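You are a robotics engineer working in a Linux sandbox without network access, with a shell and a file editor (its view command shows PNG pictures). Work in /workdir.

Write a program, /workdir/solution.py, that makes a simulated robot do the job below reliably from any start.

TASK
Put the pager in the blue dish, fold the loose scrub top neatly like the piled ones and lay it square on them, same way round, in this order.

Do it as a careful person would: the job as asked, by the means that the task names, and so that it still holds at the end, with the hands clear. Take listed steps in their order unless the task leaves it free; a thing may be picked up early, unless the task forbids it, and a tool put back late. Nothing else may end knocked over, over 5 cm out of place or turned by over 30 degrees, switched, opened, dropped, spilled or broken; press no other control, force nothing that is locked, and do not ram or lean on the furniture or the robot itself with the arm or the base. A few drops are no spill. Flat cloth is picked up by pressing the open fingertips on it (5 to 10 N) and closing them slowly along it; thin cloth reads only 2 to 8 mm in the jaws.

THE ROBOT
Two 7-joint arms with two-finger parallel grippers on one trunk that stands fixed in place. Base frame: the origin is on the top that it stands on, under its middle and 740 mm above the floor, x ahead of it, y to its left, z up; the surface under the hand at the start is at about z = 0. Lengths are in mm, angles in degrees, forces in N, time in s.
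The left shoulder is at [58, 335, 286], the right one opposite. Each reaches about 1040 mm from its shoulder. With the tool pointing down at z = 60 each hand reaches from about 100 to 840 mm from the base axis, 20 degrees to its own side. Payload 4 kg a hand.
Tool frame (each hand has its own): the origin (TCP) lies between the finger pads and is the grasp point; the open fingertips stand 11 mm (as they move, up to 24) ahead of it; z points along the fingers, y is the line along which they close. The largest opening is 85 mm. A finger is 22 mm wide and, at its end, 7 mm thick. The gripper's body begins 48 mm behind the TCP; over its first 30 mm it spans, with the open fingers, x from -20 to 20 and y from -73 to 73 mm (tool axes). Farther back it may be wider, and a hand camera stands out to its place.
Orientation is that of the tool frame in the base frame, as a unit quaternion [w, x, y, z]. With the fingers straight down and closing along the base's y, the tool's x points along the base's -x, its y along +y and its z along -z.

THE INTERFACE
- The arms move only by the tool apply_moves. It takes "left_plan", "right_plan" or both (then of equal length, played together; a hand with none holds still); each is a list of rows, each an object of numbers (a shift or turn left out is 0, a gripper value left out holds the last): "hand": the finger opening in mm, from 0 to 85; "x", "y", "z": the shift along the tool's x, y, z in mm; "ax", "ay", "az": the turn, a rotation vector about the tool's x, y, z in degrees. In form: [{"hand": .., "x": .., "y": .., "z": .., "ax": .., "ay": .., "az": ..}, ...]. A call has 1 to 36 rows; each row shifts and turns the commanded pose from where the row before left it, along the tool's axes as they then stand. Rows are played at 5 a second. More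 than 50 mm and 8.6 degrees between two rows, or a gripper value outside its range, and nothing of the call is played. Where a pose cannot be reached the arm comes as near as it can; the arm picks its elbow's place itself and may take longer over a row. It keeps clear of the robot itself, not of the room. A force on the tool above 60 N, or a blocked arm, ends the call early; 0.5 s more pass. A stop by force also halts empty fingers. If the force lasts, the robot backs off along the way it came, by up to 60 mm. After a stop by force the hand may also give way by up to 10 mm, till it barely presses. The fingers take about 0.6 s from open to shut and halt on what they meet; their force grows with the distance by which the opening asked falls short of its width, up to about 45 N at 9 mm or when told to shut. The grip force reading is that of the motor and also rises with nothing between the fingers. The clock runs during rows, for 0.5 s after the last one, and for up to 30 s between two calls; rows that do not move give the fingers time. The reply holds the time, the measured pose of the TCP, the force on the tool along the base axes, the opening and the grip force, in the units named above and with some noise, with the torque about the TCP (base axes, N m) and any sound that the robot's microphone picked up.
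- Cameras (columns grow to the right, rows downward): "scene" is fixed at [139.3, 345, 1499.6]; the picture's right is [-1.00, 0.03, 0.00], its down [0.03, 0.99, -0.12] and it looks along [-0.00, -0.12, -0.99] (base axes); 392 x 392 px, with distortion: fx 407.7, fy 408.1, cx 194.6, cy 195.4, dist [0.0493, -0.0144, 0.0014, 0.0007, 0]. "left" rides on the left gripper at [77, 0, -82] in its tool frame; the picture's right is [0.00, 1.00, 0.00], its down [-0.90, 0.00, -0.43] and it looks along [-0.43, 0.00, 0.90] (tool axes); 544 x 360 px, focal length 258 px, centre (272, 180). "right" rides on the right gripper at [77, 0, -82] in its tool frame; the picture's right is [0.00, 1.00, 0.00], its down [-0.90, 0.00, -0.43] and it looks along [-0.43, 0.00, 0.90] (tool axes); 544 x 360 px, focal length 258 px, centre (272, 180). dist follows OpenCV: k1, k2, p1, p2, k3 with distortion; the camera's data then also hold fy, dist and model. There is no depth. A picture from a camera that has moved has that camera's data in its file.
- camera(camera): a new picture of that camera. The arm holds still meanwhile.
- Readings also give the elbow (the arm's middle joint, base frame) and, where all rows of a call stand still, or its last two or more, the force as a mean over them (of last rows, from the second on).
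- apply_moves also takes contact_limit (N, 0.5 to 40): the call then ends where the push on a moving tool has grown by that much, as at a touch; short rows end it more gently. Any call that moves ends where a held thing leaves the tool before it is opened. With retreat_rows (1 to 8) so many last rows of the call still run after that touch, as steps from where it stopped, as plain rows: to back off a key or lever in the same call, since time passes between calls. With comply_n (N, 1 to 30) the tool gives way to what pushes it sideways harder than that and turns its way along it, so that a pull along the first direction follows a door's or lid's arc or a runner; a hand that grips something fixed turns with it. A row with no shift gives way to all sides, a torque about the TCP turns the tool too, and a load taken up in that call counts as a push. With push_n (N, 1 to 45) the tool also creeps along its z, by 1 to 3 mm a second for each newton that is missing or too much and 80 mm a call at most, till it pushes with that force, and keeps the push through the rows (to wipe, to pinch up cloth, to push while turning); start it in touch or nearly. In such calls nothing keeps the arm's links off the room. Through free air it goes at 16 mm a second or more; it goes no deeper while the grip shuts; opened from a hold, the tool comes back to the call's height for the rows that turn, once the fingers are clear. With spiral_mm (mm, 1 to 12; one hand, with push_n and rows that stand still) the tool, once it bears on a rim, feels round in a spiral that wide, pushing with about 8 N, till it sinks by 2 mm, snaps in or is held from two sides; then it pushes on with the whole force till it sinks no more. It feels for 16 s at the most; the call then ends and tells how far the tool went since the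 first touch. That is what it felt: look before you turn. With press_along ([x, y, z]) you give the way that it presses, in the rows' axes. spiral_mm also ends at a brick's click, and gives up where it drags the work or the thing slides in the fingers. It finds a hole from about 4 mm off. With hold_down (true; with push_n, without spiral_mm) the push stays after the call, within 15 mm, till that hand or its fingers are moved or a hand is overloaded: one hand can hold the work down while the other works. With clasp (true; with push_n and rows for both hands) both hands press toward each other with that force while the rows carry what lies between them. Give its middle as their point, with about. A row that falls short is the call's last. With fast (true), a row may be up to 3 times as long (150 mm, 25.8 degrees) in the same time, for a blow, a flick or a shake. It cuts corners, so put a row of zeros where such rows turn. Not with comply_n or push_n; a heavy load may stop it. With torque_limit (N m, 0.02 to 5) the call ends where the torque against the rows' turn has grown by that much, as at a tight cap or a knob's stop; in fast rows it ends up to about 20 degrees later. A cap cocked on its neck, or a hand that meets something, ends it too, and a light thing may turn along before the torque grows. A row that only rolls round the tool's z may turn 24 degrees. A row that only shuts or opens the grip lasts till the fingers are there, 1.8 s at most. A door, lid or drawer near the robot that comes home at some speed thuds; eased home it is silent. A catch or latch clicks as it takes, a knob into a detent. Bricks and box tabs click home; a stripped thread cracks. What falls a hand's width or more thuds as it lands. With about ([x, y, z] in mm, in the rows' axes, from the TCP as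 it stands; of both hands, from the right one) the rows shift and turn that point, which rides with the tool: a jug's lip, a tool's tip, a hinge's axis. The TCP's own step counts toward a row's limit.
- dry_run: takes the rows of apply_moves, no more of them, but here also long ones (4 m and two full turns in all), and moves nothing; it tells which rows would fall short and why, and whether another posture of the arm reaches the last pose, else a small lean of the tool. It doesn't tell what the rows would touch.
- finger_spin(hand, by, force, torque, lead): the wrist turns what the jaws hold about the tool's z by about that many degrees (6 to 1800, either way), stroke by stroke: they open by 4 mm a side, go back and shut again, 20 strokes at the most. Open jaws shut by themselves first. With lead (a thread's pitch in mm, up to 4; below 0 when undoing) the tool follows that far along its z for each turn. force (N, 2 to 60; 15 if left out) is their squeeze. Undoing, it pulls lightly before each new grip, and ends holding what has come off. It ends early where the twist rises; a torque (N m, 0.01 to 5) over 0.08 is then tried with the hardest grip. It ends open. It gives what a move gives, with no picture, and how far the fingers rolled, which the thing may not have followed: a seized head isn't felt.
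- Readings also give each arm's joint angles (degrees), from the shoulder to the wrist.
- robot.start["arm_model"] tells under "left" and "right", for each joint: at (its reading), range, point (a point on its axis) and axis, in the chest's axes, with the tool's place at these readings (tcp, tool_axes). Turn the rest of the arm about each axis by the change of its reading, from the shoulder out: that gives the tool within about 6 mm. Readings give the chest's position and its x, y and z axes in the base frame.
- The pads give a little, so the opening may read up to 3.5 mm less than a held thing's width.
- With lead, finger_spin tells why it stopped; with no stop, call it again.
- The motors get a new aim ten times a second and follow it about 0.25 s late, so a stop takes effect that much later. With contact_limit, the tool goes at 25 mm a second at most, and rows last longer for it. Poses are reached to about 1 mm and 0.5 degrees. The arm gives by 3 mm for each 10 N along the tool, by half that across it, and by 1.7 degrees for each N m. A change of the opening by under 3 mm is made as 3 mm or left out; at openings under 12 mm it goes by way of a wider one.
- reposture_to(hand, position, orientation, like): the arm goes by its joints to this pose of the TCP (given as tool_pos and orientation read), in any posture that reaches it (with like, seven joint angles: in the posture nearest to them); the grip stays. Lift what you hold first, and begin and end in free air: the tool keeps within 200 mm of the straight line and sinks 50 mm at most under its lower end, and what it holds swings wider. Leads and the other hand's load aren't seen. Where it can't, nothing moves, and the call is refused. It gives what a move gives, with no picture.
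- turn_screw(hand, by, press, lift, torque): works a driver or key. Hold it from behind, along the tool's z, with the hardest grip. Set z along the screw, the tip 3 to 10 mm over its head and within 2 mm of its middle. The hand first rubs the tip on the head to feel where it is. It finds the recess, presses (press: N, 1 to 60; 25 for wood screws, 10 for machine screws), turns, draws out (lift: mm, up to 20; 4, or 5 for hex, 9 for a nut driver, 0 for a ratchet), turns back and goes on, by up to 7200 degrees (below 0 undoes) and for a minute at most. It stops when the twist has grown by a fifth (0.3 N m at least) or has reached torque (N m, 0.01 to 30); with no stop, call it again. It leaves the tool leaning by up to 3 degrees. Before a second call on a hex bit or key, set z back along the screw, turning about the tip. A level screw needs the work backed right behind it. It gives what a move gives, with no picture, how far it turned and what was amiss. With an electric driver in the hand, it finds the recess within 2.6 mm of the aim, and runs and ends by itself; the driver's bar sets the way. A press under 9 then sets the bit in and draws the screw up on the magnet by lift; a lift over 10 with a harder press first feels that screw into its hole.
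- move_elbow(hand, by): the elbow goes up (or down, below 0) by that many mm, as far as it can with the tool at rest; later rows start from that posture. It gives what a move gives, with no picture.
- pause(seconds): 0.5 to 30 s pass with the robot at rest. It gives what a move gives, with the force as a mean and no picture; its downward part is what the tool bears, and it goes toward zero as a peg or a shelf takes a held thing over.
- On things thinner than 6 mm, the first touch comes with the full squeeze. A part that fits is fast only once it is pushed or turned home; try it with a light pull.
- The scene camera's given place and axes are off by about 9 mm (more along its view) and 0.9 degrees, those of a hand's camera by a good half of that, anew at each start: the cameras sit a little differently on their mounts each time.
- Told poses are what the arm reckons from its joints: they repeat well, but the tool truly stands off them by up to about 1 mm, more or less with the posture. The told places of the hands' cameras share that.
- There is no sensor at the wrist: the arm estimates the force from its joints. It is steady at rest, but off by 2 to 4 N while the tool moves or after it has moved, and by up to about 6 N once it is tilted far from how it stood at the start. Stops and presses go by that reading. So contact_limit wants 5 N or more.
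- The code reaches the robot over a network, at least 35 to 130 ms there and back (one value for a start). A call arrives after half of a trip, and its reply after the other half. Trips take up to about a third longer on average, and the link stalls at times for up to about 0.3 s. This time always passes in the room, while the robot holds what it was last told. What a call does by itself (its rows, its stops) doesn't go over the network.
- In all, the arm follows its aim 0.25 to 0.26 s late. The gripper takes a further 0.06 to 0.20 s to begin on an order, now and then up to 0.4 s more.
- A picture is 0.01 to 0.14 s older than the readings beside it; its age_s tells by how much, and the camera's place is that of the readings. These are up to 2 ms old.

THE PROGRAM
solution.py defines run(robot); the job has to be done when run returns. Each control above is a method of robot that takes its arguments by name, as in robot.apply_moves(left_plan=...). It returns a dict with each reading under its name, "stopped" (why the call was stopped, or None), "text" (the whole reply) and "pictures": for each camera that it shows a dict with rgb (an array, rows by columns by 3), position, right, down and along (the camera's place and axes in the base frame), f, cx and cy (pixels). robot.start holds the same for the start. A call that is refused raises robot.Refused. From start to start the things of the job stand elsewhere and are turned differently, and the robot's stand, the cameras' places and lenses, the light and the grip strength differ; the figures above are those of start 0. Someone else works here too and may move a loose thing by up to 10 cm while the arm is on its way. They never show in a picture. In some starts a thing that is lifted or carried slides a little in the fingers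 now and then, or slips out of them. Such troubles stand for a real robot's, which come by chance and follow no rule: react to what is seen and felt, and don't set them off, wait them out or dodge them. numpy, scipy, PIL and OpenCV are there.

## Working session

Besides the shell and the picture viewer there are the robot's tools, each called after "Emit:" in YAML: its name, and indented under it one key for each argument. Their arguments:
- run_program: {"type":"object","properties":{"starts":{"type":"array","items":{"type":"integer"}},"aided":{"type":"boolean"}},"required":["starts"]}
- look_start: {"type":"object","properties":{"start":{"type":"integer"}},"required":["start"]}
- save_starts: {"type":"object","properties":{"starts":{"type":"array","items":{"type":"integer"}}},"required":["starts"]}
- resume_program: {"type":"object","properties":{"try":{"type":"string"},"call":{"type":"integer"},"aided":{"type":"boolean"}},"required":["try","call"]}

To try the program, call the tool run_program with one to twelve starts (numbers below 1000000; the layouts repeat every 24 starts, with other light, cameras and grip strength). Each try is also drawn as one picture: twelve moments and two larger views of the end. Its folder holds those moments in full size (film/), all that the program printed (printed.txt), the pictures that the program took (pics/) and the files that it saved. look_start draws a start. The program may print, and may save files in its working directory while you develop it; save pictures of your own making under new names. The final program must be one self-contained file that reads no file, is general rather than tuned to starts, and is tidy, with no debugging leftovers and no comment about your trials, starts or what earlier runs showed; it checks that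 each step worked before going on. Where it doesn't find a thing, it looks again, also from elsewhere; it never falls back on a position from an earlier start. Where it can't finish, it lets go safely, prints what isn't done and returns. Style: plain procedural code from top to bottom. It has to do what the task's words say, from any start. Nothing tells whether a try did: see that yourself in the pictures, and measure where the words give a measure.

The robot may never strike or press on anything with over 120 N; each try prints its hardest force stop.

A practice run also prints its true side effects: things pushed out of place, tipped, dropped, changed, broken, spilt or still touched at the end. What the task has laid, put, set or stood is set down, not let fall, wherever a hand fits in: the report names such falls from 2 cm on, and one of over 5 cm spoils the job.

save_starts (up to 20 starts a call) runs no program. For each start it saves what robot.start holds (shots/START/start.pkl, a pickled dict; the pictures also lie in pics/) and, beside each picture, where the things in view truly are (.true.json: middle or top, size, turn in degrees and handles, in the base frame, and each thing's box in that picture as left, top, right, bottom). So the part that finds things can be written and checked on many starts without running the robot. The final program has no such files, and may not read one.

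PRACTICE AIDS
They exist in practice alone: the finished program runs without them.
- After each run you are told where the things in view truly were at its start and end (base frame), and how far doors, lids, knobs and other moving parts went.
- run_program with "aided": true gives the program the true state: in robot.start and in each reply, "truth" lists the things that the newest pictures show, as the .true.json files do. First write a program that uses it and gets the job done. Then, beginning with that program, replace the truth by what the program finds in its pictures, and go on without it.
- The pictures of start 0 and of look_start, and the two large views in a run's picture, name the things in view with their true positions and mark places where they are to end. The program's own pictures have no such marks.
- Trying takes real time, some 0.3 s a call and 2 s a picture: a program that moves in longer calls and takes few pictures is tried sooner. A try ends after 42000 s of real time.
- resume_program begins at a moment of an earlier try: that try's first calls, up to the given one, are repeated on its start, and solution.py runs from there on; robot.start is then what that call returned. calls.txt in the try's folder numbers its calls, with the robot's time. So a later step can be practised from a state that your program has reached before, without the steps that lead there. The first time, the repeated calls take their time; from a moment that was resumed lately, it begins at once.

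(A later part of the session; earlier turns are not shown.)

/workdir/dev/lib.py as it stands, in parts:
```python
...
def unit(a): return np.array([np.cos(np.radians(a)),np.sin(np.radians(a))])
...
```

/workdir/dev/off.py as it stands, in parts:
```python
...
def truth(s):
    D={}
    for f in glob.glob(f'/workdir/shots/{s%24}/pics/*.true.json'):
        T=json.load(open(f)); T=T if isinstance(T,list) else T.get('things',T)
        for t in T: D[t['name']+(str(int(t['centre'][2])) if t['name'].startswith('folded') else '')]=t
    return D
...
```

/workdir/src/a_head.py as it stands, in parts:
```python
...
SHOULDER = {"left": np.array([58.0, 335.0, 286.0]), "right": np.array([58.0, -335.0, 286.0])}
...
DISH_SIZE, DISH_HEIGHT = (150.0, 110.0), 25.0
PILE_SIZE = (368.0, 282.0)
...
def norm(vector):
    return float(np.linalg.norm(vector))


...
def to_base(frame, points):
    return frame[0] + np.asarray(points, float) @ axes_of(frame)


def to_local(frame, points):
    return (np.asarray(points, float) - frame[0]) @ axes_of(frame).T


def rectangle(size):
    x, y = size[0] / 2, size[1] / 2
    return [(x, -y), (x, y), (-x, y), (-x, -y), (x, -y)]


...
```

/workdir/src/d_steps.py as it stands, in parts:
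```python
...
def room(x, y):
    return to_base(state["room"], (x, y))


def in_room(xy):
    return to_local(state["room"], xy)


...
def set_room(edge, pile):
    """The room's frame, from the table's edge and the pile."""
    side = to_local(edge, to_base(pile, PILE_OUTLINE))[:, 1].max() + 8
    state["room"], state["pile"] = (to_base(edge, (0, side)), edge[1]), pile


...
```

View /workdir/dev/t.png

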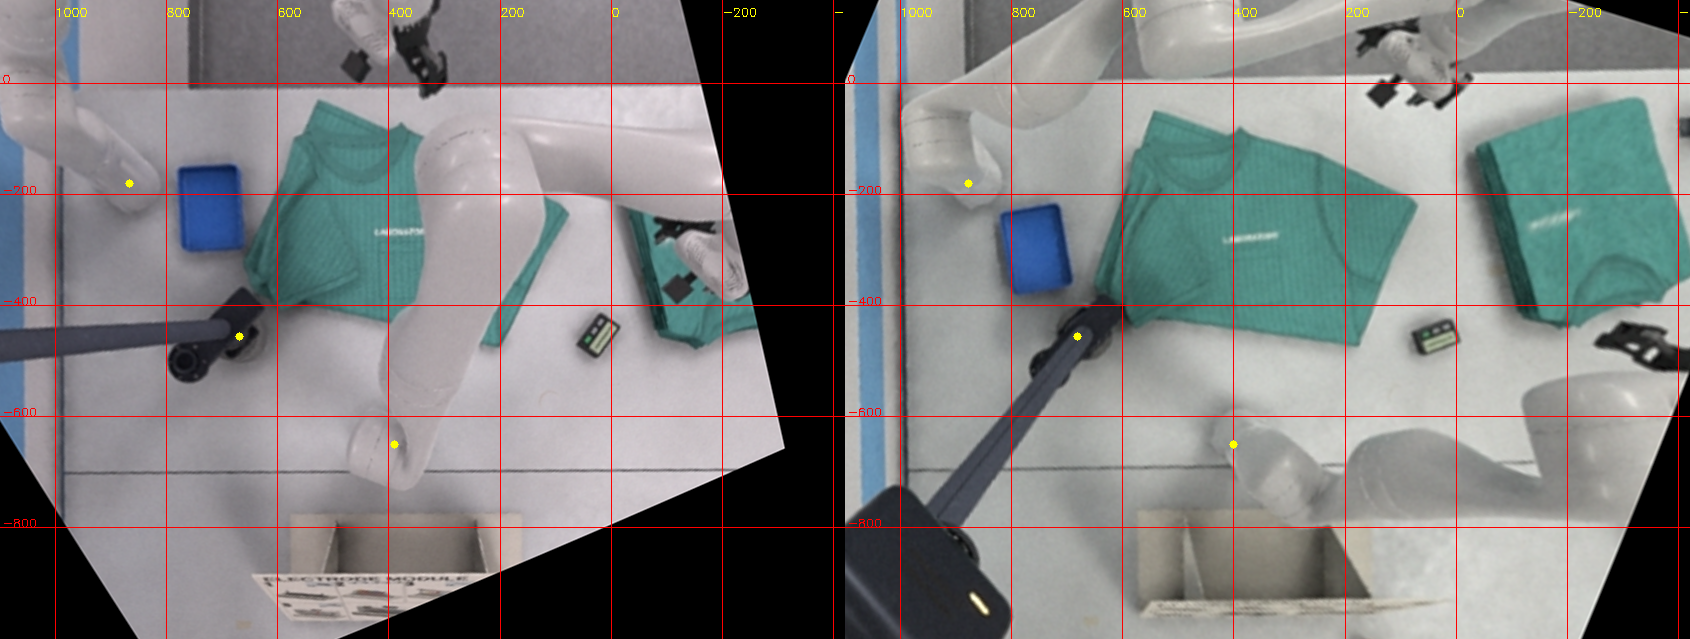

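```bash
cd /workdir; cp -r src dev/src_A_only_1430
cat > dev/lanes.py <<'E'
exec(open('/workdir/dev/off.py').read())
def clearance(frame, size, points):
    beyond = abs(to_local(frame, points)) - np.array(size) / 2
    return np.linalg.norm(np.maximum(beyond, 0), axis=-1) + np.minimum(beyond.max(-1), 0)
def parts(lane, pile, dish, edge):
    return dict(pile=clearance(pile, PILE_SIZE, to_base(lane, [(x, 0) for x in range(0, 391, 39)] + [(390, y) for y in (40, 80, 120)])).min(),
      hand=clearance(dish, DISH_SIZE, to_base(lane, [(-45, 640), (0, 655)])).min(),
      collar=clearance(dish, DISH_SIZE, to_base(lane, [(60, 685), (135, 670), (210, 685), (340, 625)])).min(),
      edge=-to_local(edge, to_base(lane, (415, 550)))[0],
      base=min(to_local(lane, s[:2])[0] * -1 for s in SHOULDER.values() if -50 < to_local(lane, s[:2])[1] < 700))
for s in range(24):
    T=truth(s); B=s in (3,15,16,19); e=(456*unit(44.8),44.8) if B else (np.array([604,0.]),0); p=T['folded teal scrub top49']
    pile=(np.array(p['centre'][:2]),p['yaw']+90); d=T.get('blue dish')
    if d is None: d={3:dict(centre=[124,208],yaw=150),16:dict(centre=[76,154],yaw=146),19:dict(centre=[46,163],yaw=144)}[s]
    dish=(np.array(d['centre'][:2]),d['yaw']+90); set_room(e,pile)
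    best=None
    for a in range(-8,9):
      for x in range(130,190,5):
        for y in range(-600,0,4):
            if abs(y-(-520 if B else -120))>70: continue
            lane=(np.array([x,0])+y*unit(a+90),a); c=parts(lane,pile,dish,e)
            cost=4*max(0,44-c['pile'])**2+2*max(0,12-c['hand'])**2+0.1*max(0,-c['collar'])**2+max(0,22-c['edge'])**2+max(0,100-c['base'])**2*.5+4*a*a+.1*(x-167)**2
            if best is None or cost<best[0]: best=cost,lane,c
    gap=in_room(to_base(dish,rectangle(DISH_SIZE)))[:,1].min(); old=(room(-438,np.clip(gap-680,38,50)),0)
    print(s,'B' if B else 'A',round(best[0]),best[1][0].round(),best[1][1],{k:round(v) for k,v in best[2].items()},'' if B else ('old',old[0].round().tolist(),[round(v) for v in parts(old,pile,dish,e).values()]))
E
python3 dev/lanes.py
```

```text
0 A 16 [ 165. -108.] 0 {'pile': 46, 'hand': 23, 'collar': -13, 'edge': 24, 'base': 107} ('old', [166.0, -109.0], [45, 23, -11, 23, 108])
1 A 0 [ 165. -136.] 0 {'pile': 47, 'hand': 66, 'collar': 24, 'edge': 24, 'base': 107} ('old', [166.0, -126.0], [57, 56, 14, 23, 108])
2 A 9 [ 167. -116.] 1 {'pile': 46, 'hand': 56, 'collar': -7, 'edge': 32, 'base': 101} ('old', [166.0, -116.0], [45, 46, -17, 23, 108])
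3 B 331 [ 117. -553.] -6 {'pile': 43, 'hand': 28, 'collar': 96, 'edge': 74, 'base': 81} 
4 A 0 [ 165. -104.] 0 {'pile': 46, 'hand': 166, 'collar': 3, 'edge': 24, 'base': 107} ('old', [166.0, -105.0], [45, 165, 5, 23, 108])
5 A 0 [ 165. -136.] 0 {'pile': 45, 'hand': 172, 'collar': 42, 'edge': 24, 'base': 107} ('old', [166.0, -126.0], [55, 165, 33, 23, 108])
6 A 0 [ 165. -136.] 0 {'pile': 44, 'hand': 15, 'collar': 19, 'edge': 24, 'base': 107} ('old', [166.0, -135.0], [46, 14, 18, 23, 108])Traceback (most recent call last):
  File "/workdir/dev/lanes.py", line 12, in <module>
    T=truth(s); B=s in (3,15,16,19); e=(456*unit(44.8),44.8) if B else (np.array([604,0.]),0); p=T['folded teal scrub top49']
                                                                                                 ~^^^^^^^^^^^^^^^^^^^^^^^^^^^
KeyError: 'folded teal scrub top49'
```

```bash
cd /workdir; python3 - <<'E'
s=open('dev/lanes.py').read()
s=s.replace("; p=T['folded teal scrub top49']","; p=T.get('folded teal scrub top49') or T.get('folded teal scrub top29') or T.get('folded teal scrub top9')\n    if p is None: continue")
s=s.replace("[s]\n",".get(s)\n    if d is None: continue\n")
open('dev/lanes.py','w').write(s)
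E
python3 dev/lanes.py 2>&1 | tail -18 | cut -c1-170
```

```text
0 A 16 [ 165. -108.] 0 {'pile': 46, 'hand': 23, 'collar': -13, 'edge': 24, 'base': 107} ('old', [166.0, -109.0], [45, 23, -11, 23, 108])
1 A 0 [ 165. -136.] 0 {'pile': 47, 'hand': 66, 'collar': 24, 'edge': 24, 'base': 107} ('old', [166.0, -126.0], [57, 56, 14, 23, 108])
2 A 9 [ 167. -116.] 1 {'pile': 46, 'hand': 56, 'collar': -7, 'edge': 32, 'base': 101} ('old', [166.0, -116.0], [45, 46, -17, 23, 108])
3 B 331 [ 117. -553.] -6 {'pile': 43, 'hand': 28, 'collar': 96, 'edge': 74, 'base': 81} 
4 A 0 [ 165. -104.] 0 {'pile': 46, 'hand': 166, 'collar': 3, 'edge': 24, 'base': 107} ('old', [166.0, -105.0], [45, 165, 5, 23, 108])
5 A 0 [ 165. -136.] 0 {'pile': 45, 'hand': 172, 'collar': 42, 'edge': 24, 'base': 107} ('old', [166.0, -126.0], [55, 165, 33, 23, 108])
6 A 0 [ 165. -136.] 0 {'pile': 44, 'hand': 15, 'collar': 19, 'edge': 24, 'base': 107} ('old', [166.0, -135.0], [46, 14, 18, 23, 108])
9 A 0 [ 165. -132.] 0 {'pile': 46, 'hand': 55, 'collar': 34, 'edge': 24, 'base': 107} ('old', [166.0, -120.0], [58, 43, 22, 23, 108])
12 A 0 [ 165. -132.] 0 {'pile': 47, 'hand': 39, 'collar': 20, 'edge': 24, 'base': 107} ('old', [166.0, -122.0], [57, 29, 10, 23, 108])
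13 A 13 [ 165. -128.] 0 {'pile': 43, 'hand': 123, 'collar': -10, 'edge': 24, 'base': 107} ('old', [166.0, -127.0], [44, 122, -11, 23, 108])
15 B 1332 [  84. -574.] -8 {'pile': 36, 'hand': 38, 'collar': 95, 'edge': 112, 'base': 59} 
16 B 497 [ 114. -533.] -6 {'pile': 40, 'hand': 20, 'collar': 93, 'edge': 62, 'base': 76} 
17 A 0 [165. -92.] 0 {'pile': 47, 'hand': 154, 'collar': 14, 'edge': 24, 'base': 107} ('old', [166.0, -82.0], [57, 151, 4, 23, 108])
18 A 7 [ 165. -132.] 0 {'pile': 46, 'hand': 76, 'collar': -8, 'edge': 24, 'base': 107} ('old', [166.0, -133.0], [45, 77, -8, 23, 108])
19 B 136 [ 143. -492.] -2 {'pile': 41, 'hand': 13, 'collar': 92, 'edge': 16, 'base': 90} 
21 A 0 [165. -88.] 0 {'pile': 47, 'hand': 200, 'collar': 30, 'edge': 24, 'base': 107} ('old', [166.0, -89.0], [46, 199, 30, 23, 108])
22 A 0 [ 165. -116.] 0 {'pile': 44, 'hand': 174, 'collar': 0, 'edge': 24, 'base': 107} ('old', [166.0, -115.0], [45, 172, -1, 23, 108])
23 A 0 [ 165. -112.] 0 {'pile': 46, 'hand': 101, 'collar': 42, 'edge': 24, 'base': 107} ('old', [166.0, -101.0], [56, 90, 34, 23, 108])
```

```bash
cd /workdir && ls && wc -l src/*.py
```

```text
__pycache__
dev
pics
runs
shots
solution.py
src
start0
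   87 src/a_head.py
  174 src/b_motion.py
  327 src/c_vision.py
  457 src/d_steps.py
   60 src/z_debug.py
 1105 total
```

```bash
cd /workdir && cat src/a_head.py src/b_motion.py
```

```text
"""Put the pager in the blue dish, then fold the loose scrub top and lay it on the pile.

The top is spread face up, turned over with one side folded, folded on the other side and
across, and laid on the pile face up. Every step starts from a new picture.
Lengths are in mm, angles in degrees. A frame is (origin xy, azimuth of its x axis).
"""
import cv2
import numpy as np
from scipy.spatial.transform import Rotation

HANDS = ("left", "right")
SHOULDER = {"left": np.array([58.0, 335.0, 286.0]), "right": np.array([58.0, -335.0, 286.0])}
UPPER_ARM, FOREARM, HAND = 420.0, 314.0, 309.0

PAGER_SIZE, PAGER_HEIGHT = (72.0, 46.0), 20.0
DISH_SIZE, DISH_HEIGHT = (150.0, 110.0), 25.0
PILE_SIZE = (368.0, 282.0)
PILE_OUTLINE = [(-181, -140), (148, -140), (157, -90), (176, -76), (162, -35), (162, 35),
                (176, 76), (157, 90), (148, 140), (-181, 140), (-181, -140)]

# The top's cut: x runs from the middle of the neck away from the hem, y to the left of that.
NECKLINE = [(0, 0), (3, 35), (10, 60), (20, 76), (2, 91), (-41, 208), (-126, 364)]
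COLLAR_TIP, HEM = 20.0, -660.0
LETTERING = (-172.0, -75.0)

# Places in the room's frame: x = 0 is the table's far edge, y = 0 the side of the pile.
NEAR_FOLD_X = -438.0
HEM_CLEARANCE = (38.0, 50.0)
SHOULDER_WIDTH, HEM_WIDTH = 280.0, 277.0

state = {}


class Trouble(Exception):
    """A step did not work out."""


# ---------------------------------------------------------------- geometry

def unit(angle):
    return np.array([np.cos(np.radians(angle)), np.sin(np.radians(angle))])


def azimuth(vector):
    return float(np.degrees(np.arctan2(vector[1], vector[0])))


def wrap(angle, period=360.0):
    return (angle + period / 2) % period - period / 2


def norm(vector):
    return float(np.linalg.norm(vector))


def xyz(xy, z):
    return np.array([xy[0], xy[1], z], float)


def axes_of(frame):
    return np.array([unit(frame[1]), unit(frame[1] + 90)])


def to_base(frame, points):
    return frame[0] + np.asarray(points, float) @ axes_of(frame)


def to_local(frame, points):
    return (np.asarray(points, float) - frame[0]) @ axes_of(frame).T


def rectangle(size):
    x, y = size[0] / 2, size[1] / 2
    return [(x, -y), (x, y), (-x, y), (-x, -y), (x, -y)]


def shoulder_x(y):
    """Where the top's upper edge is, at y from its middle."""
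    return float(np.interp(abs(y), [p[1] for p in NECKLINE], [p[0] for p in NECKLINE]))


def neck_outline(right, left):
    """The top's upper edge from y = right to y = left."""
    ys = sorted({right, left} | {s * y for _, y in NECKLINE for s in (-1, 1) if right < s * y < left})
    return [(shoulder_x(y), y) for y in ys]



# ---------------------------------------------------------------- arms
# An aim is (x, y, z, heading, lean x, lean y): the fingers point down with the camera on the
# side of the heading, and are then leaned by so many degrees toward x and y.

def reading(hand, name):
    return state["reply"][f"{hand}_{name}"]


def pose_of(hand):
    w, x, y, z = reading(hand, "orientation")
    return np.array(reading(hand, "tool_pos"), float), Rotation.from_quat([x, y, z, w]).as_matrix()


def orientation(heading, lean):
    c, s = unit(heading)
    down = np.array([[c, s, 0], [s, -c, 0], [0, 0, -1]])
    return Rotation.from_rotvec([lean[1], -lean[0], 0], degrees=True).as_matrix() @ down


def outward(hand, position):
    return azimuth(position[:2] - SHOULDER[hand][:2])


def aim_now(hand):
    """The hand's present aim, its heading counted the way the wrist is wound."""
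    position, axes = pose_of(hand)
    lean = np.degrees(np.arccos(np.clip(-axes[2, 2], -1, 1))) * unit(azimuth(axes[:, 2]))
    heading = -azimuth(orientation(0, lean).T @ axes[:, 0])
    wound = outward(hand, position) + reading(hand, "joint angles")[6] * (-1 if hand == "left" else 1)
    return np.array([*position, wound + wrap(heading - wound), *lean])


def strain(hand, position, leans):
    """For each lean, how far the arm is outside its easy range at this place."""
    tilt = np.radians(np.linalg.norm(leans, axis=1))
    fingers = np.column_stack([np.radians(leans) * np.sinc(tilt / np.pi)[:, None], -np.cos(tilt)])
    wrist = position - HAND * fingers - SHOULDER[hand]
    span, radius = np.linalg.norm(wrist, axis=1), np.linalg.norm(wrist[:, :2], axis=1)
    bend = np.arccos(np.clip((FOREARM ** 2 + span ** 2 - UPPER_ARM ** 2) / (2 * FOREARM * span), -1, 1))
    slope = np.arctan2(wrist[:, 2], radius) - bend
    forearm = np.column_stack([np.cos(slope)[:, None] * wrist[:, :2] / radius[:, None], np.sin(slope)])
    kink = np.degrees(np.arccos(np.clip((forearm * fingers).sum(1), -1, 1)))
    excess = [3 * (span - 705), 3 * (275 - span), 10 * (kink - 106), 150 - radius]
    return (np.maximum(excess, 0) ** 2).sum(0)


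def aim(hand, xy, z, heading, lean=(0, 0), level=False):
    """An aim with the asked lean, or the nearest one in easy reach; level keeps the fingertips level."""
    span = np.arange(-70, 71, 2.0)
    changes = span[:, None] * unit(heading) if level else np.stack(np.meshgrid(span, span), -1).reshape(-1, 2)
    position = xyz(xy, z)
    lean = lean + changes[np.argmin(strain(hand, position, lean + changes) + (changes ** 2).sum(1))]
    out = outward(hand, position)
    return np.array([*position, out + wrap(heading - out), *lean])


def shifted(start, xy=(0, 0), z=0):
    return start + [xy[0], xy[1], z, 0, 0, 0]


def play(paths, openings=(), **options):
    """Plays one row for each aim of each hand's path; the first rows set these openings."""
    for first in range(0, max(map(len, paths.values())), 36):
        plans = {}
        for hand, path in paths.items():
            position, axes = pose_of(hand)
            rows = plans[f"{hand}_plan"] = []
            for k, target in enumerate(path[first:first + 36], first):
                shift = axes.T @ (target[:3] - position)
                turn = Rotation.from_matrix(axes.T @ orientation(target[3], target[4:])).as_rotvec(degrees=True)
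                shift, turn = shift * 49.5 / max(49.5, norm(shift)), turn * 8.5 / max(8.5, norm(turn))
                position, axes = position + axes @ shift, axes @ Rotation.from_rotvec(turn, degrees=True).as_matrix()
                rows.append(dict(zip(("x", "y", "z", "ax", "ay", "az"), np.round([*shift, *turn], 3).tolist())))
                if k < len(openings):
                    rows[-1]["hand"] = float(openings[k])
        state["reply"] = state["robot"].apply_moves(**plans, **options)
        dbg_call(paths, first, options) #DBG
        if state["reply"]["stopped"]:
            if "contact_limit" not in options:
                raise Trouble(state["reply"]["stopped"])
            return


def move(ways, step=45, opening=None, **options):
    """Moves the hands together through their lists of aims, by at most step mm a row."""
    paths = {hand: [aim_now(hand)] for hand in ways}
    for targets in zip(*ways.values()):
        changes = [target - paths[hand][-1] for hand, target in zip(ways, targets)]
        count = int(np.ceil(max(max(norm(change[:3]) / step, norm(change[3:]) / 7.5, 1) for change in changes)))
        for hand, change in zip(ways, changes):
            start = paths[hand][-1]
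            paths[hand] += [start + change * k / count for k in range(1, count + 1)]
    play({hand: path[1:] for hand, path in paths.items()}, [] if opening is None else [opening], **options)


def untwist(hand, target):
    """Brings the arm to an aim in free air by its joints, with the elbow up."""
    sign, out = (-1 if hand == "left" else 1), outward(hand, target)
    x, y, z, w = Rotation.from_matrix(orientation(target[3], target[4:])).as_quat().tolist()
    dbg('   untwist', hand, target.round(), reading(hand, "joint angles")) #DBG
    try:
        state["reply"] = state["robot"].reposture_to(hand=hand, position=target[:3].tolist(), orientation=[w, x, y, z],
                                                     like=[sign * out, 30, 0, 80, 0, 70, sign * float(target[3] - out)])
    except state["robot"].Refused as refusal:
        dbg('   refused', str(refusal)[:150]) #DBG
        if norm(target - aim_now(hand)) > 40:
            raise Trouble(f"the {hand} arm cannot get there") from refusal
    dbg('   ->', reading(hand, "joint angles")) #DBG


def set_opening(hands, opening):
    play({hand: [aim_now(hand)] for hand in hands}, [opening])


def rise(hands, by=80):
    move({hand: [shifted(aim_now(hand), z=by)] for hand in hands})


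def tip_height(target, opening=0):
    """How high the TCP is when the fingertips touch the table."""
    axes = orientation(target[3], target[4:])
    return -axes[2, 2] * np.interp(opening, [0, 40, 60, 85], [23, 22, 19, 11]) + 11 * abs(axes[2, 0])


def holds(hand):
    return reading(hand, "width") > 1.0


def pinch(spots, opening=36, height=1.5, inward=None, tilt=0, creep=0, sweep=0):
    """Pinches up cloth at {hand: (xy, heading)}.

    At an edge, inward points onto the cloth: tilt lowers the outer finger, which first sweeps
    the edge inward with the inner one in the air, and the hand creeps inward as it shuts.
    """
    way = np.zeros(2) if inward is None else unit(inward)
    todo = list(spots)
    for attempt in range(3):
        ways = {}
        for hand in todo:
            target = aim(hand, spots[hand][0], 22, spots[hand][1], tilt * way, level=True)
            down = shifted(target, -20 * orientation(target[3], target[4:])[:2, 2], height + tip_height(target) - 22)
            steep = down + [*(-3 * way), 5, 0, *(9 * way)] if sweep else down
            ways[hand] = [shifted(steep, -sweep * way, z) for z in (70, 40, 10, 4, 0)]
            if sweep:
                ways[hand] += [shifted(steep, -share * sweep * way) for share in (0.75, 0.5, 0.25, 0)] + [down]
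        move(ways, opening=opening)
        shares = np.array([0, *np.linspace(0, 1, max(7, round(opening / 7))), 1])
        play({hand: [shifted(aim_now(hand), share * creep * way) for share in shares] for hand in todo},
             opening * (1 - shares), push_n=7.5 + attempt)
        dbg_status('pinch') #DBG
        todo = [hand for hand in todo if not holds(hand)]
        if not todo:
            return
        rise(todo, 40)
        opening = min(85, opening + 8)
    raise Trouble("the fingers could not pinch up the cloth")


def carry(ways, step=35):
    """Carries pinched cloth through {hand: [(xy, z, heading), ...]}."""
    move({hand: [aim(hand, *point) for point in way] for hand, way in ways.items()}, step)
    dbg_status('carried') #DBG
    if any(reading(hand, "width") < 0.3 for hand in ways):
        raise Trouble("the cloth slipped out of the fingers")


def release(direction, stroke, hands=HANDS, opening=36):
    """Opens the hands and strokes the cloth's end flat along a direction, through [(distance, rise, lean), ...]."""
    set_opening(hands, opening)
    way, starts = unit(direction), {hand: aim_now(hand) for hand in hands}
    move({hand: [aim(hand, start[:2] + d * way, start[2] + z, start[3], start[4:] + lean * way) for d, z, lean in stroke]
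          for hand, start in starts.items()}, 15)
    rise(hands, 85)
```

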